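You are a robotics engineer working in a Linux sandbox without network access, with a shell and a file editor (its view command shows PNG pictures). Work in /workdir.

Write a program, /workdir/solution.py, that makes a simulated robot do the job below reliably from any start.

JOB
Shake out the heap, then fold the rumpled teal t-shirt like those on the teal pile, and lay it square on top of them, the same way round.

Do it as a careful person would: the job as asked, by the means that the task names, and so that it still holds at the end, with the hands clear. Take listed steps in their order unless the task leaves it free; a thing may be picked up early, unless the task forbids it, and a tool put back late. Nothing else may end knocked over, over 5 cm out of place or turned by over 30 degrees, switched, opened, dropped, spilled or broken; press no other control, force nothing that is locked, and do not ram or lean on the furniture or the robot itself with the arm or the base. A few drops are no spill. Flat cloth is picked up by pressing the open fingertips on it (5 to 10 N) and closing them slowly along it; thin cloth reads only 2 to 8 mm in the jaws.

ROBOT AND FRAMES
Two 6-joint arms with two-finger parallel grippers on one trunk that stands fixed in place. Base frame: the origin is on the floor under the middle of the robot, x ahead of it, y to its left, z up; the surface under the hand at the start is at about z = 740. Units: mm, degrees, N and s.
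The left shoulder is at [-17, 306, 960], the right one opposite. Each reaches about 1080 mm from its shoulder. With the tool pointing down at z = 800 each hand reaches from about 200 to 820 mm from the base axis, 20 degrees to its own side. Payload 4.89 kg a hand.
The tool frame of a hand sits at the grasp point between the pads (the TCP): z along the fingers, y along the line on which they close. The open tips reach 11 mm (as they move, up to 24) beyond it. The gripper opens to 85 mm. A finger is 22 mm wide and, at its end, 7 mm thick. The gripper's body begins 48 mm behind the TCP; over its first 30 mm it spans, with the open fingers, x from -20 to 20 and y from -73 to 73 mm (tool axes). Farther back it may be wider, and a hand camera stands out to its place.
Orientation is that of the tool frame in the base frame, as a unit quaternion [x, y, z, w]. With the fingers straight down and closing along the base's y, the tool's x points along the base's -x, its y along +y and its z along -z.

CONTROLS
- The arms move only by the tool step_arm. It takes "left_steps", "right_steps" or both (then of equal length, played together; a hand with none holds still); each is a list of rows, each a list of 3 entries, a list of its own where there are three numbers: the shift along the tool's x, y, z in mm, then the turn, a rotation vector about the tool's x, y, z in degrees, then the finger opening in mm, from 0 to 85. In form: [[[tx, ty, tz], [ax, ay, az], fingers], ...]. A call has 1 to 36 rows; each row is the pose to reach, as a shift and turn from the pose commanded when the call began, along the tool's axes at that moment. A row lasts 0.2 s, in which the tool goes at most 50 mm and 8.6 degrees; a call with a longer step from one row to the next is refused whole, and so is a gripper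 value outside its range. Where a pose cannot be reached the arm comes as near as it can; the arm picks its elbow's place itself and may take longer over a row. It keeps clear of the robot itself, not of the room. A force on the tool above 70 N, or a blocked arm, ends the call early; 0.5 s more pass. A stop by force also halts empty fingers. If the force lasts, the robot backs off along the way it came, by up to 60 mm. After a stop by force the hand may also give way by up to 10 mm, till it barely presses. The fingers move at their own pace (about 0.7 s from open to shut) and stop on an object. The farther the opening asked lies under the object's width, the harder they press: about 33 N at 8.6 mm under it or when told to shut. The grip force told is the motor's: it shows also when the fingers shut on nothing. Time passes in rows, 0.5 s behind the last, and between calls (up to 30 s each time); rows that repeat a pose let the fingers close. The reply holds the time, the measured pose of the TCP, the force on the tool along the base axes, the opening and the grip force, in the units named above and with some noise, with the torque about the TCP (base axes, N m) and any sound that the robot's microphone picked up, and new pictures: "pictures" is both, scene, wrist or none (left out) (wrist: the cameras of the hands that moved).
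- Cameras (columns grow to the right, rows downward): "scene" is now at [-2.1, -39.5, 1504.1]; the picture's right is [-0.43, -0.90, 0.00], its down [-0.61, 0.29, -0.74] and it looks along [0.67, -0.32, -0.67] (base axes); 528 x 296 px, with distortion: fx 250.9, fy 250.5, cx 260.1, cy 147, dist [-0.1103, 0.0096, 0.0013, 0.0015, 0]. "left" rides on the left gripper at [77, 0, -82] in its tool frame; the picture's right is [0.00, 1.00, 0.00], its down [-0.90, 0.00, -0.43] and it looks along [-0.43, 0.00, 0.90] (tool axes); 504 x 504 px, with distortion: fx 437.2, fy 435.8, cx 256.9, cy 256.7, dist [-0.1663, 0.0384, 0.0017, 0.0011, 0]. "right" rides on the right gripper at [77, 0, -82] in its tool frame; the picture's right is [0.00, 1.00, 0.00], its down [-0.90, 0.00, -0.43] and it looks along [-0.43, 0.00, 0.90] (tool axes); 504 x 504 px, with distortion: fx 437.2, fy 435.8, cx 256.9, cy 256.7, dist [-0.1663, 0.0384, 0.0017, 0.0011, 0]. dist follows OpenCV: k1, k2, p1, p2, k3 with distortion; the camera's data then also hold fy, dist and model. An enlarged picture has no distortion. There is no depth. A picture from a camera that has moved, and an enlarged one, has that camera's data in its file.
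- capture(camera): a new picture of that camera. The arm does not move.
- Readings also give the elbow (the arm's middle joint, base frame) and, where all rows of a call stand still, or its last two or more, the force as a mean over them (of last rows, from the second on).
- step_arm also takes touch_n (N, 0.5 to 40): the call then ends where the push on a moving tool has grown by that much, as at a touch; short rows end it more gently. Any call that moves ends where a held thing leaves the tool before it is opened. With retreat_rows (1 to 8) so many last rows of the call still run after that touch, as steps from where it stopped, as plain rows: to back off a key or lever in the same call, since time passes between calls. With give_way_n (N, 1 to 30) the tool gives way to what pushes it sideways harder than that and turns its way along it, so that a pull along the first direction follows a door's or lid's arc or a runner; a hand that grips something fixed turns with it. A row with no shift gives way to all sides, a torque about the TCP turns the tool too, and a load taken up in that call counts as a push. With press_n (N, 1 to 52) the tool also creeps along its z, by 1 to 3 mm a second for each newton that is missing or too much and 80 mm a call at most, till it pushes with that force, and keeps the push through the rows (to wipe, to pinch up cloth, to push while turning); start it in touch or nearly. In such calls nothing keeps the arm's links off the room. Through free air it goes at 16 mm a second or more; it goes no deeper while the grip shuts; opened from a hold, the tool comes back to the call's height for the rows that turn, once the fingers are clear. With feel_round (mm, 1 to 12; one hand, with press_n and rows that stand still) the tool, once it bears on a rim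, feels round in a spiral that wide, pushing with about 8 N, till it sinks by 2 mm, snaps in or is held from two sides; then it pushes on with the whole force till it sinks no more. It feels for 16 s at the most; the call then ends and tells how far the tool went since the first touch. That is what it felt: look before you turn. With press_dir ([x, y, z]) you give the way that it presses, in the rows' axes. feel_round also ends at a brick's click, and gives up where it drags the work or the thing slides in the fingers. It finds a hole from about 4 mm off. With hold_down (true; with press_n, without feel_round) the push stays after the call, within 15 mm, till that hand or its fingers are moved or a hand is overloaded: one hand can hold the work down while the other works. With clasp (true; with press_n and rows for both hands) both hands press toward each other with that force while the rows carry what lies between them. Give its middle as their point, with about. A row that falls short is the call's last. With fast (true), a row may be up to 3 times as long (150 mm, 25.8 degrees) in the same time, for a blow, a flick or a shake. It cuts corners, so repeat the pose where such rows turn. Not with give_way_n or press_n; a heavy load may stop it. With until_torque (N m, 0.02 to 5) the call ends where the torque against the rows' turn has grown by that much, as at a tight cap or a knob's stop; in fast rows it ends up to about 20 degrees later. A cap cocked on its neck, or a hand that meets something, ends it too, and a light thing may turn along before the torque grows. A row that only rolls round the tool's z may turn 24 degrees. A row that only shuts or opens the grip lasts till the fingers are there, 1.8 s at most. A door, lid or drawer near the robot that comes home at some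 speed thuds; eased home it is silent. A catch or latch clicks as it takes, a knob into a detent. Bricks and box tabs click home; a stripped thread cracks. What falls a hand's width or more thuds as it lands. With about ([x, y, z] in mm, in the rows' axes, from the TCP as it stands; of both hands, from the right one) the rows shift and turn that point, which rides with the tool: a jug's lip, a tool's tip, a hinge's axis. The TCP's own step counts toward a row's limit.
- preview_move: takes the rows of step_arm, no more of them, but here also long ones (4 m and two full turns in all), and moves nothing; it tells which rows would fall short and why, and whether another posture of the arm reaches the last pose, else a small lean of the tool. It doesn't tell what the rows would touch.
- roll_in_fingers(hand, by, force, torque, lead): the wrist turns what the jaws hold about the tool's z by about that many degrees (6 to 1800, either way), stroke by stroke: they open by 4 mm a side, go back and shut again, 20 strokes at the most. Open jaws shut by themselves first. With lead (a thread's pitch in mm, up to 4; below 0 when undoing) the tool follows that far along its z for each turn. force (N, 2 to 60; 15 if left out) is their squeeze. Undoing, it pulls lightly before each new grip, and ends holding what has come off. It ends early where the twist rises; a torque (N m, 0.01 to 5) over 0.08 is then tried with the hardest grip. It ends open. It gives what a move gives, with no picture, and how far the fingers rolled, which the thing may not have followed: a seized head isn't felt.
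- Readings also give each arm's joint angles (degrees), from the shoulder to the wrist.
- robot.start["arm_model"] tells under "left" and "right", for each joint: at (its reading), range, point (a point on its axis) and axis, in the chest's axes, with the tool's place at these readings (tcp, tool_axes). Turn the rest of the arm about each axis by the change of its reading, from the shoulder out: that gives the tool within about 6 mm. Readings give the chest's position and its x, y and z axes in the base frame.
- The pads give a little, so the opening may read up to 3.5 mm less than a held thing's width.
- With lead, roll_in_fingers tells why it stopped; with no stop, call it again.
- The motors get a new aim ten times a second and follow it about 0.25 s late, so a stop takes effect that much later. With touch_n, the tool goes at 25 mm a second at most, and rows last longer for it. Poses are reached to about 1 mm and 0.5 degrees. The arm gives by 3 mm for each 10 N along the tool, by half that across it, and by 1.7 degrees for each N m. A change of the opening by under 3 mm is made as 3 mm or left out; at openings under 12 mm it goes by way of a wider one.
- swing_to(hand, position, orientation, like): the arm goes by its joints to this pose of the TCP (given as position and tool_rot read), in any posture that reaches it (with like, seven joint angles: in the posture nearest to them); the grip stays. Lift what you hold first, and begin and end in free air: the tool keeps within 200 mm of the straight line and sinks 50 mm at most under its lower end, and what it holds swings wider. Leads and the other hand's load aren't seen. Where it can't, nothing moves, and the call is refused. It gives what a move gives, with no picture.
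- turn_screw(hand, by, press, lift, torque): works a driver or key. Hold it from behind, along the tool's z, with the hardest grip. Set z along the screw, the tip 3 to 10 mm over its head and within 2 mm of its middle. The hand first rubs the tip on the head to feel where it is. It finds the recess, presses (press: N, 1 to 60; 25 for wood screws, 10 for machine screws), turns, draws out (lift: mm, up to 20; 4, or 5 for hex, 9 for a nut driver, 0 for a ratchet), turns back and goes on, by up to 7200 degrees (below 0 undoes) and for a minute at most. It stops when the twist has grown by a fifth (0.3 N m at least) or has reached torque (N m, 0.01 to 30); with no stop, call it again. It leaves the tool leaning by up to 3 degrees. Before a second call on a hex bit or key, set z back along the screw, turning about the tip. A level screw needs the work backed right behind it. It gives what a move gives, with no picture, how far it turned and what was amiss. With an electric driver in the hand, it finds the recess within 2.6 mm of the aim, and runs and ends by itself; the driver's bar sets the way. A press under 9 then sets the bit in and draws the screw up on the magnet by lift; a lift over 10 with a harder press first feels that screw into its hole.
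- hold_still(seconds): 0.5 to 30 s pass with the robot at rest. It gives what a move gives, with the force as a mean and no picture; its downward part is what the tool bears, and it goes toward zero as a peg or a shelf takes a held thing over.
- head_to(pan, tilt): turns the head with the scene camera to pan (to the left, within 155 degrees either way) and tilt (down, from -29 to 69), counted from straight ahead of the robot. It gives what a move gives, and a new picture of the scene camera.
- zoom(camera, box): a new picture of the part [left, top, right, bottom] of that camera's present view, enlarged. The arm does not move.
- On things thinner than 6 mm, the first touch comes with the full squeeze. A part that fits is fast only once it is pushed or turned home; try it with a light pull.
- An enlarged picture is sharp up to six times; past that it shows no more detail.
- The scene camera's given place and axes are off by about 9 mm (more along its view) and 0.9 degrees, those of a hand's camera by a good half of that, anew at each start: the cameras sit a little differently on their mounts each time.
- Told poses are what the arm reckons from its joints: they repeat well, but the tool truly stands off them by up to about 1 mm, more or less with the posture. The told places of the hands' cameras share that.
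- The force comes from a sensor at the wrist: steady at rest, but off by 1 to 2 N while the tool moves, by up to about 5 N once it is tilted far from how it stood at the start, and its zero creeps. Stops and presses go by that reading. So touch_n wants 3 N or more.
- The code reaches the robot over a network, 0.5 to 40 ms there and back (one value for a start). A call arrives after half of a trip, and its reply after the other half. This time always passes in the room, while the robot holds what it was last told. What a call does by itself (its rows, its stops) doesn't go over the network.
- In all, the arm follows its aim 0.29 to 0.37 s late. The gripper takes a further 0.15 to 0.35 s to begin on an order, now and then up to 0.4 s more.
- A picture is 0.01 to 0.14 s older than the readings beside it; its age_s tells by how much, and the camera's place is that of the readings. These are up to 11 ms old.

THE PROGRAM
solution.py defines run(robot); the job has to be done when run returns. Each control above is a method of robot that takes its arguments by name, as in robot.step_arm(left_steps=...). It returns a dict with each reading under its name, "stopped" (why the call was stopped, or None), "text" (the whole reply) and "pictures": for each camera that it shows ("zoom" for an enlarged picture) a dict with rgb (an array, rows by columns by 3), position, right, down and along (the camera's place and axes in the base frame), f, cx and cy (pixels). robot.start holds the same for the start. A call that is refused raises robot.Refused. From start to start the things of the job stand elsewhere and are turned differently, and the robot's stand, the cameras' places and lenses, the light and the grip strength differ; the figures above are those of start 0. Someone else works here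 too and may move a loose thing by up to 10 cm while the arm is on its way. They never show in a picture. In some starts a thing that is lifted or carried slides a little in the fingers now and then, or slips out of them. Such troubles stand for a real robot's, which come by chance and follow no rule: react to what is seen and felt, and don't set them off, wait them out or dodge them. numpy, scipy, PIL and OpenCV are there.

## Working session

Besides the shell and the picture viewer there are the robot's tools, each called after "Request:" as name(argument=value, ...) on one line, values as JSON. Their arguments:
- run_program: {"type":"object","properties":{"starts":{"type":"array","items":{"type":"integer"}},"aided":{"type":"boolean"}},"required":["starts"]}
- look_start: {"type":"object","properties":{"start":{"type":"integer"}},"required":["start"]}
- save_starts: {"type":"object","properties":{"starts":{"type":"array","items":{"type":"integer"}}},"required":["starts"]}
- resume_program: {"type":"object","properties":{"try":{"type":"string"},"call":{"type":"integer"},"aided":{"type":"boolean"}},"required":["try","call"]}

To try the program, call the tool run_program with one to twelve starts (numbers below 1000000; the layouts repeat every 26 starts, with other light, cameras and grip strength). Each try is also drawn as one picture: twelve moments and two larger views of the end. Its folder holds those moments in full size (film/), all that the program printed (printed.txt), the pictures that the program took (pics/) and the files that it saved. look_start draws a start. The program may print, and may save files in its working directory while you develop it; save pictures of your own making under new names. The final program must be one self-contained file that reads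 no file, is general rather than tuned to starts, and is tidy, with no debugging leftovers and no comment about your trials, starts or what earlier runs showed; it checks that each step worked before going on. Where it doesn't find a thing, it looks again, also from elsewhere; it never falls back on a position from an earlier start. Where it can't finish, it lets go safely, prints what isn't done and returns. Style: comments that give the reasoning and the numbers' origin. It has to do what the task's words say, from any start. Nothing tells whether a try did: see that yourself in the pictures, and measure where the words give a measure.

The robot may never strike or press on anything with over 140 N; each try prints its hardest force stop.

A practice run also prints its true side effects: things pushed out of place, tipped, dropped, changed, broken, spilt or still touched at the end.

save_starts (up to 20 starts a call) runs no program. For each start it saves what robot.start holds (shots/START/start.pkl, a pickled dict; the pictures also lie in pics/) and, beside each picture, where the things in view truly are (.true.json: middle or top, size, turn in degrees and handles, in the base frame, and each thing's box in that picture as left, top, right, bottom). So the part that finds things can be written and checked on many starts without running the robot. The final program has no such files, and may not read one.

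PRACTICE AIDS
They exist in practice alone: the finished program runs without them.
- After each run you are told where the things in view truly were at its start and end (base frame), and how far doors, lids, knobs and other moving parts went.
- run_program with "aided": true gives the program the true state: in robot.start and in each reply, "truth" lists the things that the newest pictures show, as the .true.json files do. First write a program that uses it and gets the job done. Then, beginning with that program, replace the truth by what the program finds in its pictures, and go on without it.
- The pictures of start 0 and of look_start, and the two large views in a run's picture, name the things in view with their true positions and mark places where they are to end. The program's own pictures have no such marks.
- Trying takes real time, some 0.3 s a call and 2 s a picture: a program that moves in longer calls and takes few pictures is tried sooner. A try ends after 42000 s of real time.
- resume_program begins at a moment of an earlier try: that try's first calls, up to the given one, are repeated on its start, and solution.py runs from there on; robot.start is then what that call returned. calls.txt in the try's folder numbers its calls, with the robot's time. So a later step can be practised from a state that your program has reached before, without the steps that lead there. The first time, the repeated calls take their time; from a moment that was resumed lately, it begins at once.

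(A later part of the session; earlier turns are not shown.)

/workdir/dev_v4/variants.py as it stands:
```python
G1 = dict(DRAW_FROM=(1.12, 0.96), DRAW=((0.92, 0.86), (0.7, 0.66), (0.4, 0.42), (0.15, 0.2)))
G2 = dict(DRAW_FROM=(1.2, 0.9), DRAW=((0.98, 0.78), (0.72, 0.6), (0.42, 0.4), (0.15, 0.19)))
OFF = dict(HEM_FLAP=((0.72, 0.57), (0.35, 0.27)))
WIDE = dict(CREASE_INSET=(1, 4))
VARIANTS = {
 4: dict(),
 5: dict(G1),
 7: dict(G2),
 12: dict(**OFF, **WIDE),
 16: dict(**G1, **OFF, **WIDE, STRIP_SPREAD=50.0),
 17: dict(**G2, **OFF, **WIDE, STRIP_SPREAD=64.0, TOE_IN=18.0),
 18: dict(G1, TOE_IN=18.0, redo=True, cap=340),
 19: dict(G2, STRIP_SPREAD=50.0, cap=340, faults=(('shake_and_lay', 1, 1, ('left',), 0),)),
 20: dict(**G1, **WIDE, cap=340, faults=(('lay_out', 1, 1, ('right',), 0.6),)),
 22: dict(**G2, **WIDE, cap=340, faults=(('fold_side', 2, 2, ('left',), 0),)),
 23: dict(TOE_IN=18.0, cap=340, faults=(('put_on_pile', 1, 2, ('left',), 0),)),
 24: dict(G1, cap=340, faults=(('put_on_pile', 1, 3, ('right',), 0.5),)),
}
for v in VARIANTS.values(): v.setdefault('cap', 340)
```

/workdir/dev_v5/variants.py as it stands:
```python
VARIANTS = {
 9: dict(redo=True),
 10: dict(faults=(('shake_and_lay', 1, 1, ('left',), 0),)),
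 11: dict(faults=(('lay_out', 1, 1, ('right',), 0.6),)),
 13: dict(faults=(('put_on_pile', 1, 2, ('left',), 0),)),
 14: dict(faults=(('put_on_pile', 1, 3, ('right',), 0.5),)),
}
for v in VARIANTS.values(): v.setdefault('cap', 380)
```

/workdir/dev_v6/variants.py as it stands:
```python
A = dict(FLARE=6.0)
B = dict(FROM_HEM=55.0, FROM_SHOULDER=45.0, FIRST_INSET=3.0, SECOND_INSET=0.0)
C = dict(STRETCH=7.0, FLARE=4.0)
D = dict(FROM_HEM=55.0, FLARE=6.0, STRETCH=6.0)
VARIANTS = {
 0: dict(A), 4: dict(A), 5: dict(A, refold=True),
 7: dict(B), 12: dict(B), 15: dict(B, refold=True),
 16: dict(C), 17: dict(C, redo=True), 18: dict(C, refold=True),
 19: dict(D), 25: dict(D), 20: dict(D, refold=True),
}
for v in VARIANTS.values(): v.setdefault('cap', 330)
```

```bash
cd /workdir && ls dev && wc -l dev/p*.py && cat dev/variants.py
```

```text
again.py
base.py
build.sh
closing.py
decide.py
e1.py
e2.py
e3.py
e4.py
e5.py
final.sh
fing.py
fk.py
heaps.py
hems.py
judge.py
mock.py
mont.py
p1_vision.py
p2_motion.py
p3_job.py
p4_run.py
p7_piles.py
p8_starts.py
p9_debug.py
p9_grid.py
p9_probe.py
probe.py
roc.py
sheet.py
t1.py
variants.py
vis.py
widen.py
  373 dev/p1_vision.py
  161 dev/p2_motion.py
  614 dev/p3_job.py
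    5 dev/p4_run.py
    1 dev/p7_piles.py
    2 dev/p8_starts.py
  133 dev/p9_debug.py
   29 dev/p9_grid.py
   34 dev/p9_probe.py
   24 dev/probe.py
 1376 total
VARIANTS = {k: dict(cap=260) for k in range(26)}
```

```bash
cd /workdir && cat dev/p1_vision.py
```

```text
"""Shake out a rumpled t-shirt, fold it like those on the pile and lay it on top of them.

Plan
  1. Take the heap by two corners, pull it taut, shake it and lay it down: the hem comes free.
  2. Take the hem and lay the shirt out face up, its collar away from the robot.
  3. For each side, lift the line of the fold till the side hangs free, and lay it back down
     on top of that side. This leaves a strip as wide as the pile, the sleeves underneath.
  4. Lift the strip where it is to be folded across, so that it hangs double, and draw it onto
     the pile with the collar half uppermost.
Every step ends with a look, and what is seen decides the next step; so a slip or a shirt that
someone has moved only costs a repeat. Units: mm, degrees, N; base frame.
"""
import cv2
import numpy as np
from scipy.ndimage import gaussian_filter1d, maximum_filter1d
from scipy.optimize import least_squares
from scipy.spatial.transform import Rotation as Rot

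HANDS = ('left', 'right')
SIDE = {'left': 1, 'right': -1}          # sign of y on each hand's side
UP = np.array([0.0, 0.0, 1.0])

# The work place, measured in the scene camera's picture: a table in the corner of a room.
TABLE = 740.0
TABLE_AREA = (190, 890, -890, 590)       # x from, x to (back wall), y from, y to (left wall)

# The garment, measured lying flat.
SHIRT_WIDTH = 316.0
SHIRT_LENGTH = 428.0                     # hem to collar
ARMPIT = 255.0                           # from the hem
CUFF_SPAN = 480.0                        # with the sleeves spread; pulled taut they span 510
COLLAR_TIPS = 106                        # between the two ends of the collar, its highest points
PRINT_MIDDLE = 290.0                     # from the hem; the print covers some 3500 square mm
OPEN_SIDE = 0.44 * SHIRT_WIDTH           # a side that reaches farther from the axis is not yet folded
SHIRT_AREA = 140e3                       # of its outline, in square mm


class Setback(Exception):
    """A step did not work; the shirt has to be looked at afresh."""


def unit(degrees):
    return np.array([np.cos(np.radians(degrees)), np.sin(np.radians(degrees))])


def bearing(v):
    return float(np.degrees(np.arctan2(v[1], v[0])))


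def wrap(degrees):
    return (degrees + 180) % 360 - 180


def leftward(v):
    return np.array([-v[1], v[0]])


# ------------------------------------------------------------------------------------ seeing

class Camera:
    """One picture with its lens and its pose, corrected by the mount's error if that is known."""

    def __init__(self, pic, mount=None, clear_rows=None):
        self.rgb = pic['rgb']
        self.lens = np.array([[pic['f'], 0, pic['cx']], [0, pic.get('fy', pic['f']), pic['cy']], [0, 0, 1]])
        self.dist = np.array(pic.get('dist', [0] * 5), float)
        self.axes = np.array([pic['right'], pic['down'], pic['along']], float).T
        self.place = np.array(pic['position'], float)
        self.rows = clear_rows or len(self.rgb)      # below these, a hand camera sees its fingers
        if mount is not None:
            self.place = self.place + self.axes @ mount[:3]
            self.axes = self.axes @ Rot.from_rotvec(mount[3:], degrees=True).as_matrix()

    def pixels(self, points):
        """Columns and rows of base points; off the picture for those behind or far aside."""
        q = (points - self.place) @ self.axes
        x, y = q[..., 0] / np.maximum(q[..., 2], 1), q[..., 1] / np.maximum(q[..., 2], 1)
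        k1, k2, p1, p2, _ = self.dist
        r2 = x * x + y * y
        gain = 1 + k1 * r2 + k2 * r2 * r2
        u = self.lens[0, 2] + self.lens[0, 0] * (x * gain + 2 * p1 * x * y + p2 * (r2 + 2 * x * x))
        v = self.lens[1, 2] + self.lens[1, 1] * (y * gain + 2 * p2 * x * y + p1 * (r2 + 2 * y * y))
        return np.where(r2 < 2.5, u, -9).astype(np.float32), np.where(r2 < 2.5, v, -9).astype(np.float32)

    def slopes(self, pixels):
        """Right and down per unit of depth for these pixels, free of distortion."""
        return cv2.undistortPoints(np.asarray(pixels, float).reshape(-1, 1, 2), self.lens, self.dist)[:, 0]

    def behind(self, points, z):
        """Where the lines of sight through these points meet the level z."""
        d = points - self.place
        return (self.place + d * (z - self.place[2]) / d[..., 2:])[..., :2]


def tealness(rgb):
    """Green over red, which shade hardly changes: 0.3 to 0.45 on the cloth, about 0 on the table."""
    rgb = rgb.astype(np.float32)
    return (rgb[..., 1] - rgb[..., 0]) / (rgb[..., 1] + rgb[..., 0] + 10)


TEAL = 0.14                              # under half way: the cloth pales at its rounded edges

# Innermost and topmost point of either open fingertip in a hand camera's axes, from the gripper's size.
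FINGERTIPS = np.array([[-43.3, 36, 120.6], [-46, 21.2, 112.4], [43.3, 36, 120.6], [46, 21.2, 112.4]])
MOUNT_PLAY = np.array([3, 3, 5, 0.35, 0.35, 0.35])   # how far off a hand camera is said to sit
PIXEL = 0.0023                           # one pixel of a hand camera as a slope


def see_fingertips(pic):
    """The slopes at which the open fingertips show, and the rows above them; None if unclear."""
    cam = Camera(pic)
    rgb = cv2.GaussianBlur(cam.rgb, (0, 0), 0.8)
    light = rgb.max(axis=2)
    dark = (light < 0.5 * np.median(light[200:290])) & (tealness(rgb) < TEAL)
    dark[:290] = False                   # the tips show at about row 335, give or take 35
    labels = cv2.connectedComponents(cv2.morphologyEx(dark.astype(np.uint8), cv2.MORPH_OPEN, np.ones((5, 5))))[1]
    seen, top = [], len(rgb)
    for side, corner in ((-1, labels[440:, :60]), (1, labels[440:, -60:])):
        if not corner.any():
            return None
        rows, cols = np.nonzero(labels == np.bincount(corner[corner > 0]).argmax())
        slopes = cam.slopes(np.c_[cols, rows])
        seen += [side * np.sort(side * slopes[:, 0])[7], np.sort(slopes[:, 1])[5]]
        top = min(top, rows.min())
    return np.array(seen), int(top) - 6


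def mount_misfit(mount, seen):
    """How badly a mount error (shift, turn) explains the fingertips, and how unlikely it is."""
    q = (FINGERTIPS - mount[:3]) @ Rot.from_rotvec(mount[3:], degrees=True).as_matrix()
    expected = np.array([q[0, 0], q[1, 1], q[2, 0], q[3, 1]]) / q[:, 2]
    return np.r_[(expected - seen) / (1.5 * PIXEL), mount / MOUNT_PLAY]


class Shape:
    """A patch of teal seen from above: its outline (anticlockwise, a point each mm) and its print."""

    def __init__(self, outline, print_points, whole, cut):
        self.outline = outline
        self.print = print_points        # one point for each square mm of the white print
        self.whole = whole               # False if it runs out of the pictures
        self.cut = cut                   # for each point: the pile or a picture's edge ends the patch here
        moments = cv2.moments(outline.astype(np.float32))
        self.area = moments['m00']
        self.middle = np.array([moments['m10'], moments['m01']]) / self.area

    def bend(self, reach):
        """At each point: the inner angle between chords of that reach, and the way inward."""
        ahead = np.roll(self.outline, -reach, axis=0) - self.outline
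        back = np.roll(self.outline, reach, axis=0) - self.outline
        start = np.degrees(np.arctan2(ahead[:, 1], ahead[:, 0]))
        inner = (np.degrees(np.arctan2(back[:, 1], back[:, 0])) - start) % 360
        return inner, wrap(start + inner / 2)

    def corners(self, widest=130):
        """Corners as dicts: index, place, way inward, angle, and angle at the very tip."""
        inner, inward = self.bend(22)
        tip, _ = self.bend(7)
        both = inner + tip
        best = np.min([np.roll(both, k) for k in range(-20, 21)], axis=0)
        return [dict(index=i, place=self.outline[i], inward=inward[i], angle=inner[i], tip=tip[i])
                for i in np.nonzero((both == best) & (inner < widest) & ~maximum_filter1d(self.cut, 9, mode='wrap'))[0]]


def top_view(cams, area, z, hide=None):
    """A map of area = (x from, to, y from, to) at the level z, a pixel to the mm, and what of it was seen.

    Each spot is read from the camera that looks down on it most steeply. hide lists the corners
    of something solid, the pile, whose picture is blacked out.
    """
    xs, ys = np.arange(area[0], area[1], dtype=np.float32), np.arange(area[2], area[3], dtype=np.float32)
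    grid = np.dstack([*np.meshgrid(xs, ys), np.full((len(ys), len(xs)), z, np.float32)])
    rgb, steepest = np.zeros(grid.shape, np.float32), np.zeros(grid.shape[:2])
    for cam in cams:
        u, v = cam.pixels(grid)
        steep = (cam.place[2] - z) / np.linalg.norm(grid - cam.place, axis=2)
        use = (u > 1) & (u < cam.rgb.shape[1] - 2) & (v > 1) & (v < cam.rows - 2) & (steep > steepest)
        view = cv2.GaussianBlur(cv2.remap(cam.rgb, u, v, cv2.INTER_LINEAR, borderMode=cv2.BORDER_REPLICATE), (0, 0), 1)
        if hide is not None:
            cv2.fillConvexPoly(view, cv2.convexHull((cam.behind(hide, z) - [xs[0], ys[0]]).astype(np.int32)), (0, 0, 0))
        rgb[use], steepest[use] = view[use], steep[use]
    return rgb, steepest > 0


def shapes(cams, area, z, hide=None, least=2500):
    """The teal patches in a top view that cover at least so many square mm, the largest first."""
    rgb, seen = top_view(cams, area, z, hide)
    teal, light = tealness(rgb), rgb[..., 0]
    blue = (rgb[..., 2] - rgb[..., 1]) / (rgb[..., 2] + rgb[..., 1] + 1)
    origin = np.array([area[0], area[2]], float)
    unseen = cv2.erode(seen.astype(np.uint8), np.ones((5, 5)), borderValue=0) == 0
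    blank = cv2.dilate((rgb.max(axis=2) == 0).astype(np.uint8), np.ones((7, 7))) > 0
    mask = cv2.morphologyEx((teal > TEAL).astype(np.uint8), cv2.MORPH_OPEN, np.ones((3, 3)))
    # Where the print runs over an edge, its lines (up to 10 mm wide) must not notch the outline.
    mask = cv2.morphologyEx(mask, cv2.MORPH_CLOSE, cv2.getStructuringElement(cv2.MORPH_ELLIPSE, (15, 15)))
    found = []
    for contour in cv2.findContours(mask, cv2.RETR_EXTERNAL, cv2.CHAIN_APPROX_NONE)[0]:
        if cv2.contourArea(contour) < least:
            continue
        inside = cv2.drawContours(np.zeros_like(mask), [contour], 0, 1, -1) > 0
        if np.median((teal - blue)[inside]) < 0.18:  # the cloth gives 0.23 or more, the robot's blue caps 0.15 at most
            continue
        points = contour[:, 0].astype(float)
        if cv2.contourArea(contour, oriented=True) < 0:
            points = points[::-1]
        points = np.mean([np.roll(points, k, axis=0) for k in range(-2, 3)], axis=0)
        run = np.r_[0, np.cumsum(np.linalg.norm(np.diff(points, axis=0), axis=1))]
        outline = np.c_[[np.interp(np.arange(run[-1]), run, points[:, k]) for k in (0, 1)]].T + origin
        white = inside & (teal < TEAL) & (light > 2 * np.median(light[inside]))
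        white &= cv2.erode(inside.astype(np.uint8), np.ones((7, 7))) > 0
        cut = blank[tuple(np.round(outline - origin).astype(int).T[::-1])]
        found.append(Shape(outline, np.argwhere(white)[:, ::-1] + origin, not (inside & unseen).any(), cut))
    return sorted(found, key=lambda shape: -shape.area)


def shift_of(shape, cam, xy, z, hide, reach=20):
    """How far the shape's outline near xy lies from where it was, as a close view shows it.

    Also gives the part of the view that even then does not match. Along a straight edge nothing
    can be told, so a shift costs a little.
    """
    x, y = np.round(xy).astype(int)
    rgb, seen = top_view([cam], (x - 90, x + 91, y - 90, y + 91), z, hide)
    now = np.where(tealness(rgb) > TEAL, 1, -1) * seen
    then = np.full((181 + 2 * reach,) * 2, -1, np.float32)
    cv2.fillPoly(then, [np.round(shape.outline - [x - 90 - reach, y - 90 - reach]).astype(np.int32)], 1)
    wrong = (seen.sum() - cv2.matchTemplate(then, now.astype(np.float32), cv2.TM_CCORR)) / 2
    shifts = reach - np.indices(wrong.shape)[::-1].reshape(2, -1).T
    best = np.argmin(wrong.ravel() + 1.5 * (shifts ** 2).sum(axis=1))
    return shifts[best].astype(float), wrong.ravel()[best] / max(seen.sum(), 1)


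def around(xy, half):
    """The part of the table within half a side of xy (a little more where cloth stands up before a wall)."""
    return (int(max(xy[0] - half, TABLE_AREA[0] - 20)), int(min(xy[0] + half, TABLE_AREA[1] + 40)),
            int(max(xy[1] - half, TABLE_AREA[2])), int(min(xy[1] + half, TABLE_AREA[3] + 20)))


class Frame:
    """Axes on the table that lie along a garment: (s, w) = toward the collar, to the left of that."""

    def __init__(self, origin, along):
        self.origin = np.asarray(origin, float)
        self.along = along / np.linalg.norm(along)
        self.across = leftward(self.along)

    def of(self, xy):
        return (np.asarray(xy) - self.origin) @ np.c_[self.along, self.across]

    def at(self, s, w):
        return self.origin + s * self.along + w * self.across


def line_fit(points):
    """Slope and offset of w over s, fitted once more without the worst fifth (puckers, stray corners)."""
    fit = np.polyfit(*points.T, 1)
    off = np.abs(np.polyval(fit, points[:, 0]) - points[:, 1])
    return np.polyfit(*points[off <= np.percentile(off, 80)].T, 1)


class Oblong:
    """A folded garment's outline as an oblong: a frame at its middle, its length and its width."""

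    def __init__(self, shape, along):
        frame = Frame(shape.middle, along)
        for _ in range(3):               # turn the frame till both long edges lie evenly about it
            p = frame.of(shape.outline)
            low, high = p[:, 0].min(), p[:, 0].max()
            flanks = p[(p[:, 0] > low + 25) & (p[:, 0] < high - 45)]     # the shoulders slope over 45 mm
            left, right = line_fit(flanks[flanks[:, 1] > 0]), line_fit(flanks[flanks[:, 1] < 0])
            slope, offset = (left + right) / 2
            frame = Frame(frame.at((low + high) / 2, offset), frame.along + slope * frame.across)
        p = frame.of(shape.outline)
        self.shape, self.frame = shape, frame
        self.length, self.width = np.ptp(p[:, 0]), left[1] - right[1]
        sides = np.where(p[:, 1] > 0, p[:, 1] - np.polyval(left, p[:, 0]), np.polyval(right, p[:, 0]) - p[:, 1])
        self.overhang = sides.max()      # how far anything stands out beyond the straight sides


def find_hem(shape):
    """The two corners of the hem, in the outline's order, or None.

    The hem is the one straight edge of the body's width from which two straight sides run off at
    right angles; at the top the sleeves spoil that. Folds can look much the same, so a tucked-in
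    corner is forgiven only when nearly all of the shirt shows.
    """
    if shape.area < 0.6 * SHIRT_AREA:    # hung from the cuffs, it shows three quarters
        return None
    least, narrowest = (60, 0.8) if shape.area > 0.85 * SHIRT_AREA else (45, 0.88)       # flaws in mm, part of the width
    best, corners, count = None, shape.corners(140), len(shape.outline)
    for a in corners:
        for b in corners:
            chord = b['place'] - a['place']
            width, between = np.linalg.norm(chord), (b['index'] - a['index']) % count
            if not narrowest < width / SHIRT_WIDTH < 1.12 or between > 1.25 * SHIRT_WIDTH:
                continue
            p = Frame(a['place'], chord).of(np.roll(shape.outline, -a['index'], axis=0))
            sides = p[-130], p[(between + 130) % count] - [width, 0]     # half way up to the armpits
            flaw = np.abs(p[:between, 1]).max() + sum(abs(side[0]) for side in sides) / 2 + abs(width - SHIRT_WIDTH) / 3
            if flaw < least and min(side[1] for side in sides) > 95:
                best, least = (a, b), flaw
    return best


def collar_of(shape, frame):
    """The point midway between the collar's two tips, which stand out at the far end of the frame."""
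    p = frame.of(shape.outline)
    column = np.round(p[:, 1] - p[:, 1].min()).astype(int)
    top = np.full(column.max() + 1, p[:, 0].max() - 60)
    np.maximum.at(top, column, p[:, 0])
    both = gaussian_filter1d(maximum_filter1d(top, 3), 3)
    both = (both[COLLAR_TIPS:] + both[:-COLLAR_TIPS]) / 2
    return frame.at(both.max() + 2, p[:, 1].min() + np.argmax(both) + COLLAR_TIPS / 2)


def find_collar(shape):
    """A frame at the collar if that points away from the robot, with the print below it; else None."""
    if len(shape.print) < 1500:
        return None
    mark = shape.print.mean(axis=0)
    frame = Frame(mark, unit(0))
    for _ in range(3):
        collar = collar_of(shape, frame)
        frame = Frame(collar, collar - mark)
    fits = abs(np.linalg.norm(collar - mark) - (SHIRT_LENGTH - PRINT_MIDDLE)) < 20 and abs(bearing(frame.along)) < 30
    return frame if fits else None


class Spread:
    """A shape read as the shirt with its collar away from the robot, its sides open or folded under.

    The frame starts at the middle of the hem. straight tells whether the reading fits: the shirt
    lies face up at its full length, with a straight hem.
    """

    def __init__(self, shape):
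        self.shape, self.straight = shape, False
        frame = Frame(shape.middle, unit(0))
        for _ in range(3):
            p = frame.of(shape.outline)
            foot = p[:, 0].min()
            # Between the hem's corners, which may be tucked in, and the sleeves.
            body = p[(p[:, 0] > foot + 60) & (p[:, 0] < foot + 0.8 * ARMPIT)]
            if min((body[:, 1] > 0).sum(), (body[:, 1] < 0).sum()) < 50:
                return
            edges = {side: line_fit(body[side * body[:, 1] > 0]) for side in (1, -1)}
            middle = np.polyval(edges[1] + edges[-1], foot) / 2
            hem = p[(p[:, 0] < foot + 60) & (np.abs(p[:, 1] - middle) < 55)]
            if len(hem) < 50:
                return
            hem_line = line_fit(hem[:, ::-1])
            slope = np.median([edges[1][0], edges[-1][0], -hem_line[0]])
            last, frame = frame, Frame(frame.origin, frame.along + slope * frame.across)
        collar = collar_of(shape, last)
        top, axis = last.of(collar)
        # A side that is still open lies half a width from the axis, which fixes the axis best.
        waist = foot + ARMPIT / 2
        halves = {side: side * (np.polyval(edge, waist) - axis) for side, edge in edges.items()}
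        aside = [axis + side * (half - SHIRT_WIDTH / 2) for side, half in halves.items() if half > OPEN_SIDE]
        along = collar - last.at(waist, np.mean(aside)) if aside else frame.along
        self.length = top - np.polyval(hem_line, axis)
        self.frame = Frame(collar - self.length * along / np.linalg.norm(along), along)
        self.reach = {side: (side * self.frame.of(shape.outline)[:, 1]).max() for side in (1, -1)}
        mark = self.frame.of(shape.print).mean(axis=0) if len(shape.print) > 1000 else np.zeros(2)
        self.straight = (abs(self.length - SHIRT_LENGTH) < 17 and abs(bearing(along)) < 20
                         and np.linalg.norm(mark - [PRINT_MIDDLE, 0]) < 35
                         and max(halves.values()) < 0.57 * SHIRT_WIDTH and abs(hem_line[0]) < 0.15
                         and np.abs(np.polyval(hem_line, hem[:, 1]) - hem[:, 0]).max() < 10)

    def end(self, sign, w):
        """s of the shoulder (+1) or the hem (-1) just inward of w."""
        p = self.frame.of(self.shape.outline)
        return sign * (sign * p[np.abs(p[:, 1] - 0.9 * w) < 8, 0]).max()
```

```bash
cd /workdir && cat dev/p2_motion.py
```

```text
# ------------------------------------------------------------------------------------ moving

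TIP = 24.0                               # nearly shut, the fingers end this far beyond the TCP
SHOULDER = {'left': np.array([60.0, 420, 960]), 'right': np.array([60.0, -420, 960])}   # on the first axes
ARM_SPAN = 805.0                         # upper arm and forearm are 817 long (the arm model), less a reserve
ARM_FOLDED = 165.0                       # what they span with the elbow at the end of its range, and a reserve


class Pose:
    """Where the fingertips are, how the hand is turned, and its opening.

    yaw is the way that the hand's camera faces (the fingers close across it); lean is the level
    way in which the fingers point, as long as they are degrees off the vertical. A pose is one
    vector, so that poses can be blended without the wrist taking a short cut over its limit.
    """

    def __init__(self, tip, yaw, lean=(0, 0), jaw=0):
        self.v = np.array([*tip, yaw, *lean, jaw], float)
        self.tip, self.lean = self.v[:3], self.v[4:6]
        self.yaw, self.jaw = self.v[3], self.v[6]

    def but(self, xy=None, z=None, yaw=None, lean=None, jaw=None):
        return Pose([*(self.tip[:2] if xy is None else xy), self.tip[2] if z is None else z],
                    self.yaw if yaw is None else yaw, self.lean if lean is None else lean,
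                    self.jaw if jaw is None else jaw)

    def raised(self, by):
        return self.but(z=self.tip[2] + by)

    def toward(self, other, part):
        v = self.v + part * (other.v - self.v)
        return Pose(v[:3], v[3], v[4:6], other.jaw)

    def rot(self):
        return (Rot.from_rotvec([self.lean[1], -self.lean[0], 0], degrees=True)
                * Rot.from_euler('z', self.yaw, degrees=True) * Rot.from_quat([0, 1, 0, 0]))

    def tcp(self):
        return self.tip - TIP * self.rot().apply(UP)


def heading(hand, xy):
    return bearing(np.asarray(xy)[:2] - SHOULDER[hand][:2])


def wrist_point(hand, pose):
    """The end of the forearm. From the arm model: the wrist's middle lies 242 mm behind the TCP,
    134 mm inward of the arm's plane and 100 mm beyond the forearm's end."""
    along = pose.rot().apply(UP)
    middle = pose.tcp() - 242 * along - SHOULDER[hand]
    turn = bearing(middle) + SIDE[hand] * np.degrees(np.arcsin(min(1, 134 / np.hypot(*middle[:2]))))
    normal = np.r_[leftward(unit(turn)), 0]
    link = np.cross(along, normal)
    end = middle - 100 * link / np.linalg.norm(link)
    return SHOULDER[hand] + end - normal * (end @ normal)


def in_reach(hand, pose):
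    """True if the arm gets there with its wrist (60 mm in radius) and hand (up to 70) clear of the walls."""
    end = wrist_point(hand, pose)
    middle = pose.tcp() - 242 * pose.rot().apply(UP)
    camera = pose.tcp() + pose.rot().apply([77, 0, -82])
    return (ARM_FOLDED < np.linalg.norm(end - SHOULDER[hand]) < ARM_SPAN and np.hypot(*(middle - SHOULDER[hand])[:2]) > 255
            and abs(pose.yaw - heading(hand, end)) < 165 and end[1] < TABLE_AREA[3] - 65
            and max(middle[0] + 65, pose.tip[0] + 50, camera[0] + 30) < TABLE_AREA[1]
            and max(middle[1] + 65, pose.tip[1] + 50, camera[1] + 30) < TABLE_AREA[3])


def uncrossed(left, right):
    """True if the arms, seen from above, keep a wrist's width apart with the hands at these places."""
    a, b = (np.linspace(SHOULDER[hand][:2], xy, 40) for hand, xy in zip(HANDS, (left, right)))
    return np.linalg.norm(a[:, None] - b, axis=2).min() > 100


def reaching(hand, pose):
    """The pose, with the fingers pointed away from the shoulder or toward it as far as the arm's reach asks."""
    outward = unit(heading(hand, pose.tip))
    for _ in range(20):
        span = np.linalg.norm(wrist_point(hand, pose) - SHOULDER[hand])
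        if span > ARM_SPAN:
            pose = pose.but(lean=pose.lean + 2 * outward)
        elif span < ARM_FOLDED or np.hypot(*(pose.tcp() - 242 * pose.rot().apply(UP) - SHOULDER[hand])[:2]) < 255:
            pose = pose.but(lean=pose.lean - 2 * outward)
    return pose


class Arms:
    """Moves the hands through poses given in the base frame."""

    def __init__(self, robot):
        self.robot = robot
        self.reply = robot.start
        self.pose = {}
        for hand in HANDS:
            opening = self.reply[hand + '_opening']
            self.pose[hand] = self.measured(hand, heading(hand, self.reply[hand + '_position']),
                                            min(opening, 85) if opening > 15 else 0)

    def measured(self, hand, near_yaw, jaw):
        rot = Rot.from_quat(self.reply[hand + '_tool_rot'])
        along = rot.apply(UP)
        lean = np.degrees(np.arccos(np.clip(-along[2], -1, 1))) * unit(bearing(along))
        yaw = bearing((Rot.from_rotvec([-lean[1], lean[0], 0], degrees=True) * rot).apply([-1, 0, 0]))
        return Pose(self.reply[hand + '_position'] + TIP * along, near_yaw + wrap(yaw - near_yaw), lean, jaw)

    def opening(self, hand):
        return self.reply[hand + '_opening']

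    def holds(self, hand):
        return self.pose[hand].jaw == 0 and self.opening(hand) > 0.5     # one ply reads 0.7 mm, empty jaws 0

    def span(self):
        return np.linalg.norm(self.pose['left'].tip - self.pose['right'].tip)

    def play(self, rows, look=False, **options):
        """Runs one pose a row for each hand given. Raises Setback if they don't get there."""
        count = len(next(iter(rows.values())))
        for first in range(0, count, 36):
            call = dict(options)
            for hand, poses in rows.items():
                back, tcp = self.pose[hand].rot().inv(), self.pose[hand].tcp()
                call[hand + '_steps'] = [[back.apply(p.tcp() - tcp).tolist(), (back * p.rot()).as_rotvec(degrees=True).tolist(),
                                          float(p.jaw)] for p in poses[first:first + 36]]
            if look and first + 36 >= count:
                call['pictures'] = 'wrist'
            self.reply = self.robot.step_arm(**call)
            short = False
            for hand, poses in rows.items():
                aim = poses[first:first + 36][-1]
                jaw = self.pose[hand].jaw if self.reply['stopped'] else aim.jaw
                got = self.measured(hand, aim.yaw, jaw)
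                off = np.linalg.norm(got.tip - aim.tip)
                if 'press_n' in options:             # the aim now lies deeper: 3 mm for 10 N
                    self.pose[hand] = aim.but(z=got.tip[2] - 0.3 * max(0, self.reply[hand + '_ft_force'][2]))
                else:
                    self.pose[hand] = got if self.reply['stopped'] or off > 12 else aim
                    short |= off > 12
            if self.reply['stopped'] and 'touch_n' in options:
                return
            if self.reply['stopped'] or short:
                raise Setback(self.reply['stopped'] or 'an arm fell short')

    def move(self, paths, stride=47.0, look=False, **options):
        """Goes through each hand's poses in straight lines, the hands in step, stride mm a row at most."""
        paths = {hand: path if isinstance(path, list) else [path] for hand, path in paths.items()}
        rows, at = {hand: [] for hand in paths}, dict(self.pose)
        for goals in zip(*paths.values()):
            count = 1
            for hand, goal in zip(paths, goals):
                turn = abs(goal.yaw - at[hand].yaw), np.linalg.norm(goal.lean - at[hand].lean)
                count = max(count, np.linalg.norm(goal.tip - at[hand].tip) / stride, np.hypot(*turn) / 8)
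            count = int(np.ceil(count))
            for hand, goal in zip(paths, goals):
                rows[hand] += [at[hand].toward(goal, (k + 1) / count) for k in range(count)]
                at[hand] = goal
        if look:                         # a picture may be 0.14 s old: be at rest by then
            for hand in paths:
                rows[hand].append(at[hand])
        self.play(rows, look, **options)
```

```bash
cd /workdir && sed -n 1,330p dev/p3_job.py
```

```text
# ------------------------------------------------------------------------------------ the job

SURVEY_HEIGHT = 350.0                    # of the tips: the cameras are then 430 up and together see the whole shirt
HOVER = 75.0                             # of the tips, for a close look before a pinch
PINCH_FORCE = 6.0                        # within the 5 to 10 N that flat cloth asks for
TWO_PLIES = 1.8                          # the jaws read more than this when they hold front and back
# A pinch gathers the cloth between the open fingertips. It has to take every ply that lies there,
# so the opening grows with their number; a wider one than needed leaves a pucker.
CORNER_JAW, SIDE_JAW, HEM_JAW, STRIP_JAW = 24.0, 30.0, 36.0, 56.0
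CORNER_INSET = 13.0                      # from a right-angled corner: both open fingertips stand on cloth

# Ways of both hands along the lane, as (x, height). The cloth trails behind them.
SHAKE_AT = (560, 440)                    # the shirt, 428 long, hangs clear of the table
LAY_AWAY = ((450, 400), (470, 320), (760, 40), (800, 8))     # from the cuffs, 330 above the hem
LAY_BY_COLLAR = ((310, 445), (330, 400), (670, 40), (715, 8))
# From the hem: a first, low pass spreads the sleeves; in the second the collar just leaves the table and unfolds.
LAY_TOWARD = ((730, 290), (560, 290), (350, 30), (650, 260), (745, 425), (745, 385), (640, 335), (360, 30), (310, 5))

# Far off points that tell the way to a corner of the shirt once it is laid down.
HUNG_LOWEST = (-3000, 0)                 # toward the robot
CUFFS_ASIDE = ((550, 3000), (550, -3000))                    # after hanging from the collar

# By one hand, as (x, height, from the lane toward that hand): a diagonal of the shirt is 515 long.
TRAIL = ((330, 520, -100), (345, 430, -90), (700, 40, 130), (760, 8, 160))

# Lifting a side: (inward, up) at the top. Side and sleeve, 150 mm, must hang free; for the second
# side no more than the strip's width may leave the table, or the first would fall open.
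FIRST_LIFT, SECOND_LIFT = (175, 200), (152, 168)
# How far inside the pile's edge a fold is pinched: it is round, and so lies a little farther out.
# The first fold also rolls outward while the second is made.
FIRST_INSET, SECOND_INSET = 6.0, 2.0
FROM_HEM, FROM_SHOULDER = 16.0, 26.0     # of those pinches: half the open jaws, and more where the shoulder slopes
FLARE = 4.0                              # the hem's pinch draws its corner in, so it sits this much farther out
STRETCH = 7.0                            # the hands part by this much, or the fold would sag and lie wavy
STRIP_SPREAD = 54.0                      # of the pinches from the strip's middle: amid the flaps, the wrists just clear
TOE_IN = 12.0                            # fingers that point inward keep the hanging flaps from swinging out
LEAST_TOE_IN = 5.0                       # parts the wrists by 40 mm, which they need close to the right shoulder
# Drawing the hanging strip onto the pile, as (way still to go, height) in parts of its hanging length.
# Its ends first dip behind the pile, whose edge bends them the right way; a deep dip would drag the pile.
DRAW = ((1.3, 0.9), (1.0, 0.75), (0.74, 0.59), (0.44, 0.39), (0.15, 0.19))
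PACKET = 30.0                            # thickness of the shirt when folded
TOLERANCE = 22.0                         # the job's 25 mm, less what a picture may be off
STRIP_TOLERANCE = 18.0                   # for its width and its collar's place; the last fold may add to either
STICKING_OUT = 15.0                      # as the job has it
ROUNDS = 32                              # of looking and doing; the job takes seven if nothing goes wrong


class Job:
    def __init__(self, robot):
        self.robot = robot
        self.arms = Arms(robot)
        self.mount = {hand: np.zeros(6) for hand in HANDS}
        self.clear_rows = {hand: 295 for hand in HANDS}
        self.fingertips = {}
        self.pile = None                 # an Oblong
        self.pile_top = None
        self.lane = None                 # y of the middle of the shirt when laid out
        self.tried = []                  # the names of the steps begun so far
        self.shaken = False
        self.laid_out = False            # by the hem, and not let hang since: no sleeve can be hidden beneath it
        self.aims = None                 # two points toward which the best corners to take next lie
        self.missed = []                 # the places of corners that were tried since the shirt was last lifted
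        self.near_pile = False           # the shirt was last held over the pile
        self.on_pile = False

    # ---- looking

    def hand_camera(self, hand):
        return Camera(self.arms.reply['pictures'][hand], self.mount[hand], self.clear_rows[hand])

    def pile_block(self, margin):
        """The corners of the pile, widened by a margin."""
        pile = self.pile
        return np.array([[*pile.frame.at(s * (pile.length / 2 + margin), w * (pile.width / 2 + margin)), z]
                         for s in (-1, 1) for w in (-1, 1) for z in (TABLE, self.pile_top + 3)])

    @staticmethod
    def over(xy, yaw, ahead, z):
        """The pose at height z from which xy lies so far ahead of the camera, which rides 77 mm behind the tips."""
        return Pose([*(xy - (ahead - 77) * unit(yaw)), z], yaw, jaw=CORNER_JAW)

    def stand_clear(self, hands=HANDS):
        """Hands open, high and to the sides, where neither arm hides the table from the head."""
        poses = {'left': Pose([450, 300, 1050], 0, jaw=85), 'right': Pose([450, -400, 1100], 0, jaw=85)}
        self.arms.move({hand: poses[hand] for hand in hands})

    def from_head(self, z, hide=None, wanted=lambda shape: True):
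        """Teal shapes on the table as the head sees them: straight ahead, else to either side."""
        self.stand_clear()
        for pan in (0, -35, 35):
            self.robot.head_to(pan=pan, tilt=50)
            pic = self.robot.zoom(camera='scene', box=[70, 50, 470, 275])['pictures']['zoom']
            area = (TABLE_AREA[0], TABLE_AREA[1] + 100, *TABLE_AREA[2:])
            found = [shape for shape in shapes([Camera(pic)], area, z, hide) if wanted(shape)]
            if found:
                return found
        return []

    def calibrate_hands(self):
        """A first guess at how each hand camera sits, from where it sees the open fingertips."""
        for x in (450, 520, 600):        # they show best before the bare table
            self.arms.move({'left': Pose([x, 250, 1020], 0, jaw=85), 'right': Pose([x, -560, 1020], 0, jaw=85)}, look=True)
            for hand in set(HANDS) - set(self.fingertips):
                found = see_fingertips(self.arms.reply['pictures'][hand])
                fit = found and least_squares(mount_misfit, np.zeros(6), args=(found[0],))
                if fit and fit.cost < 15:
                    self.fingertips[hand], self.clear_rows[hand] = found
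                    self.mount[hand] = fit.x
            if len(self.fingertips) == 2:
                break

    def find_pile(self):
        """Finds the pile from the head, then measures it with the right hand's camera.

        Its print, seen from several sides, also gives its height and the last of the cameras' errors.
        """
        rough_top = TABLE + 45           # a board and two folded shirts; only a first guess
        printed = self.from_head(rough_top, wanted=lambda shape: len(shape.print) > 300)
        if not printed:
            raise Setback('the pile is not in sight')
        # Should the loose shirt show its print too, the pile is the more compact of the two.
        mark = max(printed, key=lambda shape: shape.area / len(shape.outline) ** 2).print.mean(axis=0)
        views = []
        for hand, yaw, ahead, height in (('right', 0, 115, 300), ('right', 90, 60, 300), ('right', 90, 170, 300), ('left', -65, 150, 235)):
            pose = self.over(mark, yaw, ahead, rough_top + height)
            if hand == 'left':
                self.arms.move({'right': Pose([430, -680, 1050], 60, jaw=CORNER_JAW), 'left': Pose([420, 50, 1020], yaw, jaw=CORNER_JAW)})
            if in_reach(hand, pose):
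                self.arms.move({hand: pose}, look=True)
                views.append((hand, self.arms.reply['pictures'][hand]))
        self.arms.move({'left': Pose([450, 100, 1000], -45, jaw=CORNER_JAW)})
        self.pile_top = self.calibrate(views, mark, rough_top)
        self.pile = self.measure_pile([Camera(pic, self.mount[hand], self.clear_rows[hand]) for hand, pic in views if hand == 'right'], mark)
        # The right sleeve is to lie 20 mm clear of the pile, the left hand to keep off the wall.
        self.lane = float(np.clip(self.pile_block(20)[:, 1].max() + CUFF_SPAN / 2, 100, 160))

    def calibrate(self, views, mark, z):
        """Fits both mounts and the print's place to all views of the print; returns its height."""
        cams = [Camera(pic, self.mount[hand], self.clear_rows[hand]) for hand, pic in views]
        x, y = mark.astype(int)
        patch = tealness(top_view(cams[:1], (x - 45, x + 46, y - 45, y + 46), z)[0])
        sights = []
        for cam, (hand, pic) in zip(cams, views):
            match = cv2.matchTemplate(tealness(top_view([cam], (x - 75, x + 76, y - 75, y + 76), z)[0]), patch, cv2.TM_CCOEFF_NORMED)
            _, quality, _, shift = cv2.minMaxLoc(cv2.resize(match, None, fx=5, fy=5, interpolation=cv2.INTER_CUBIC))
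            if quality > 0.6:
                q = (np.r_[(np.array(shift) - 2) / 5 - 30 + [x, y], z] - cam.place) @ cam.axes
                sights.append((hand, pic, q[:2] / q[2]))
        if len(sights) < 3:
            raise Setback('the print on the pile could not be followed from view to view')

        def misfit(v):
            mounts = dict(zip(HANDS, v[:12].reshape(2, 6)))
            parts = [mount_misfit(mounts[h], self.fingertips[h]) if h in self.fingertips else mounts[h] / MOUNT_PLAY for h in HANDS]
            for hand, pic, slopes in sights:
                cam = Camera(pic, mounts[hand])
                q = (v[12:] - cam.place) @ cam.axes
                parts.append((q[:2] / q[2] - slopes) / PIXEL)
            return np.concatenate(parts)

        fit = least_squares(misfit, np.r_[self.mount['left'], self.mount['right'], x, y, z])
        if fit.cost > 40:                # some 13 terms are spare, so an honest fit leaves about 7
            raise Setback('the views of the pile disagree')
        self.mount = dict(zip(HANDS, fit.x[:12].reshape(2, 6)))
        return fit.x[14]

    def measure_pile(self, cams, near):
        """The pile's outline, which its rounded edges put some 8 mm under its top."""
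        found = [s for s in shapes(cams, around(near, 220), self.pile_top - 8) if s.whole and len(s.print) > 300]
        if not found:
            raise Setback('the pile is not wholly in view')
        shape = min(found, key=lambda s: np.linalg.norm(s.middle - near))
        box = cv2.boxPoints(cv2.minAreaRect(shape.outline.astype(np.float32)))
        pile = Oblong(shape, max(box[1] - box[0], box[2] - box[1], key=np.linalg.norm).astype(float))
        if pile.overhang > 25:
            raise Setback('something lies against the pile')
        # The print is on the chest, some 25 mm off the middle and away from the collar.
        return Oblong(shape, -pile.frame.along) if pile.frame.of(shape.print)[:, 0].mean() > 0 else pile

    def look_down_on_pile(self):
        """The right hand's camera plumb over the pile, where the height of an edge hardly shifts it."""
        frame = self.pile.frame
        view = Pose([*frame.at(0, 44), self.pile_top + 330], bearing(frame.across), -16 * frame.across, CORNER_JAW)
        self.arms.move({'left': Pose([450, 130, 1000], -70, jaw=CORNER_JAW), 'right': reaching('right', view)}, look=True)
        return self.hand_camera('right')

    def survey(self, xy, z=3):
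        """The shirt about xy, each half seen from above by one hand; z is the height of its edges."""
        for _ in range(2):
            xy = np.clip(xy, [400, -150], [650, 220])        # where both hands get above it
            self.arms.move({hand: reaching(hand, self.over(xy, -90 * SIDE[hand], 240, TABLE + SURVEY_HEIGHT)) for hand in HANDS}, look=True)
            found = shapes([self.hand_camera(hand) for hand in HANDS], around(xy, 340), TABLE + z, self.pile_block(8))
            if not found:
                raise Setback('the shirt is not where it was laid')
            if found[0].whole:
                break
            xy = (found[0].outline.min(axis=0) + found[0].outline.max(axis=0)) / 2
        return found[0]

    def find_shirt(self):
        """The loose shirt wherever it lies: first from the head, then from above."""
        found = self.from_head(TABLE + 25, self.pile_block(25))
        if not found:
            self.on_pile = self.near_pile            # the one place where it can't be told from the other shirts
            raise Setback('the shirt is not in sight')
        xy = found[0].middle
        if xy[1] > -170:
            return self.survey(xy)
        # The left hand doesn't reach so far; meanwhile it comes as near as it may.
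        view = reaching('right', self.over(xy, 0, 105, TABLE + 345))
        self.arms.move({'right': view, 'left': Pose([480, max(60, xy[1] + 330), 950], -55, jaw=CORNER_JAW)}, look=True)
        found = shapes([self.hand_camera('right')], around(xy, 330), TABLE + 3, self.pile_block(8))
        if not found:
            raise Setback('the shirt is not where the head saw it')
        return found[0]

    # ---- taking hold and letting go

    @staticmethod
    def pinch_pose(hand, xy, yaws, jaw):
        """The pose that sets both fingertips down at xy, leaning no more than the arm's reach asks; or None."""
        yaws = [heading(hand, xy) + wrap(yaw - heading(hand, xy)) for yaw in yaws]
        for tilt in range(0, 37, 4):
            for yaw in yaws:
                for lean in (tilt, -tilt):
                    # A leaning finger, 22 mm wide, stands on the edge that is nearer the wrist.
                    pose = Pose([*(xy + np.clip(lean / 2, -5, 5) * unit(yaw)), TABLE + 11 * np.sin(np.radians(tilt))],
                                yaw, lean * unit(yaw), jaw)
                    if in_reach(hand, pose) and in_reach(hand, pose.raised(HOVER)):
                        return pose
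        return None

    def corner_pose(self, hand, corner):
        inward = corner['inward']
        return self.pinch_pose(hand, corner['place'] + CORNER_INSET * unit(inward), (inward, inward + 180), CORNER_JAW)

    def take_corners(self, corners):
        """Pinches up a corner of the heap with each hand given, after a close look at it."""
        poses = {hand: self.corner_pose(hand, corner) for hand, corner in corners.items()}
        self.missed += [corner['place'] for corner in corners.values()]
        self.arms.move({hand: [pose.raised(130), pose.raised(HOVER)] for hand, pose in poses.items()}, look=True)   # over the heap
        for hand, corner in corners.items():
            place = corner['place']
            seen = shapes([self.hand_camera(hand)], around(place, 70), TABLE + 3, self.pile_block(8), least=400)
            near = [c['place'] - place for shape in seen for c in shape.corners(150)
                    if np.linalg.norm(c['place'] - place) < 22 and abs(wrap(c['inward'] - corner['inward'])) < 50]
            if near:
                poses[hand] = poses[hand].but(xy=poses[hand].tip[:2] + min(near, key=np.linalg.norm))
            elif not any(np.linalg.norm(shape.outline - place, axis=1).min() < 8 for shape in seen):
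                raise Setback('the heap has moved')
        self.pinch(poses, 2, least=0.5, firm=True)

    def take(self, shape, poses, thickness, firm=False):
        """Pinches a flat shape at these poses, put right by a close look."""
        if None in poses.values():
            raise Setback('the shirt lies out of reach')
        self.arms.move({hand: pose.raised(HOVER) for hand, pose in poses.items()}, look=True)
        for hand, pose in poses.items():
            shift, wrong = shift_of(shape, self.hand_camera(hand), pose.tip[:2], TABLE + thickness, self.pile_block(8))
            if wrong > 0.16 or np.abs(shift).max() > 17:     # the height of a fold alone spoils less than half as much
                raise Setback('the shirt has moved')
            poses[hand] = pose.but(xy=pose.tip[:2] + shift)
        self.pinch(poses, thickness, TWO_PLIES, firm)

    def pinch(self, poses, thickness, least, firm):
        """Sets the open fingertips on cloth of that thickness, presses, and shuts them along it.

        A hand whose jaws then read less than least tries again with a wider opening.
        """
        arms, todo = self.arms, dict(poses)
        for attempt in range(3):
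            arms.move({hand: [pose.raised(thickness + 14), pose.raised(thickness + 1)] for hand, pose in todo.items()})
            arms.play({hand: [arms.pose[hand]] * 3 + [arms.pose[hand].but(jaw=0)] for hand in todo}, press_n=PINCH_FORCE)
            for _ in range(2 if firm else 0):        # jaws that stalled on the soft ridge bite once more
                slack = [hand for hand in todo if arms.reply[hand + '_grasp_force'] < 10]
                if slack:
                    arms.play({hand: [arms.pose[hand].but(jaw=jaw) for jaw in (max(8, arms.opening(hand) + 3.5), 0)] for hand in slack})
            todo = {hand: pose.but(jaw=pose.jaw + 6) for hand, pose in todo.items() if arms.opening(hand) < least}
            if not todo or attempt == 2 or (attempt and all(arms.holds(hand) for hand in todo)):
                break
            self.let_go(todo, max(pose.jaw for pose in todo.values()))
        self.check_hold(poses)
        self.aims, self.missed = None, []

    def check_hold(self, hands):
        for hand in hands:
            if not self.arms.holds(hand):
                raise Setback('the %s hand holds no cloth' % hand)

    def follow(self, stages, **options):
        """Carries the cloth through these stages, each a pose for every hand that holds it."""
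        self.arms.move({hand: [stage[hand] for stage in stages] for hand in stages[0]}, **options)
        self.check_hold(stages[0])

    def let_go(self, hands, jaw):
        """Opens, gives the fingers two rows to do so, and lifts them out."""
        opened = {hand: self.arms.pose[hand].but(jaw=jaw) for hand in hands}
        self.arms.move({hand: [pose, pose.raised(15), pose.raised(60)] for hand, pose in opened.items()})

    def sweep_off(self, beyond):
        """Opens and leaves by these poses beyond the fold, so that the trailing finger tips the pinched ridge over."""
        paths = {}
        for hand, goal in beyond.items():
            pose = self.arms.pose[hand].but(jaw=goal.jaw)
            paths[hand] = [pose, pose.raised(2), pose.raised(4), goal.raised(6), reaching(hand, goal.raised(60))]
        self.arms.move(paths, stride=25)

    def pair(self, x, z, span, yaw=0):
        """Both hands span apart across the lane, their cameras turned outward by yaw."""
        lean = (np.clip((x - 740) / 5, 0, 15), 0)            # keeps the wrists off the back wall
        return {hand: reaching(hand, Pose([x, self.lane + SIDE[hand] * span / 2, TABLE + z], -yaw * SIDE[hand], lean)) for hand in HANDS}

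    def trail(self, hand):
        """Lifts the shirt clear by one hand and lays it down drawn out, so that a corner lies at its far end."""
        stages = [reaching(hand, self.arms.pose[hand].but(z=TABLE + 400))] + [self.pair(x, z, 2 * y, 45)[hand] for x, z, y in TRAIL]
        self.follow([{hand: pose} for pose in stages])
        self.let_go([hand], CORNER_JAW)
        self.aims, self.laid_out, self.near_pile = (stages[-1].tip[:2], HUNG_LOWEST), False, False

    def put_down(self, gently):
        """Empties the hands and lifts them. If gently, cloth that is in the air is laid down first."""
        arms = self.arms
        keep = [hand for hand in HANDS if gently and arms.holds(hand) and arms.pose[hand].tip[2] > TABLE + 40][:1]
        free = {hand: pose.but(jaw=40) for hand, pose in arms.pose.items() if hand not in keep}
        # Up, and forward too where a shoulder would be in the way.
        arms.move({hand: [pose] * 3 + [reaching(hand, Pose(np.maximum(pose.tip, [400, -np.inf, TABLE + 220]), pose.yaw, pose.lean, pose.jaw))]
                   for hand, pose in free.items()})
        self.stand_clear(free)
```

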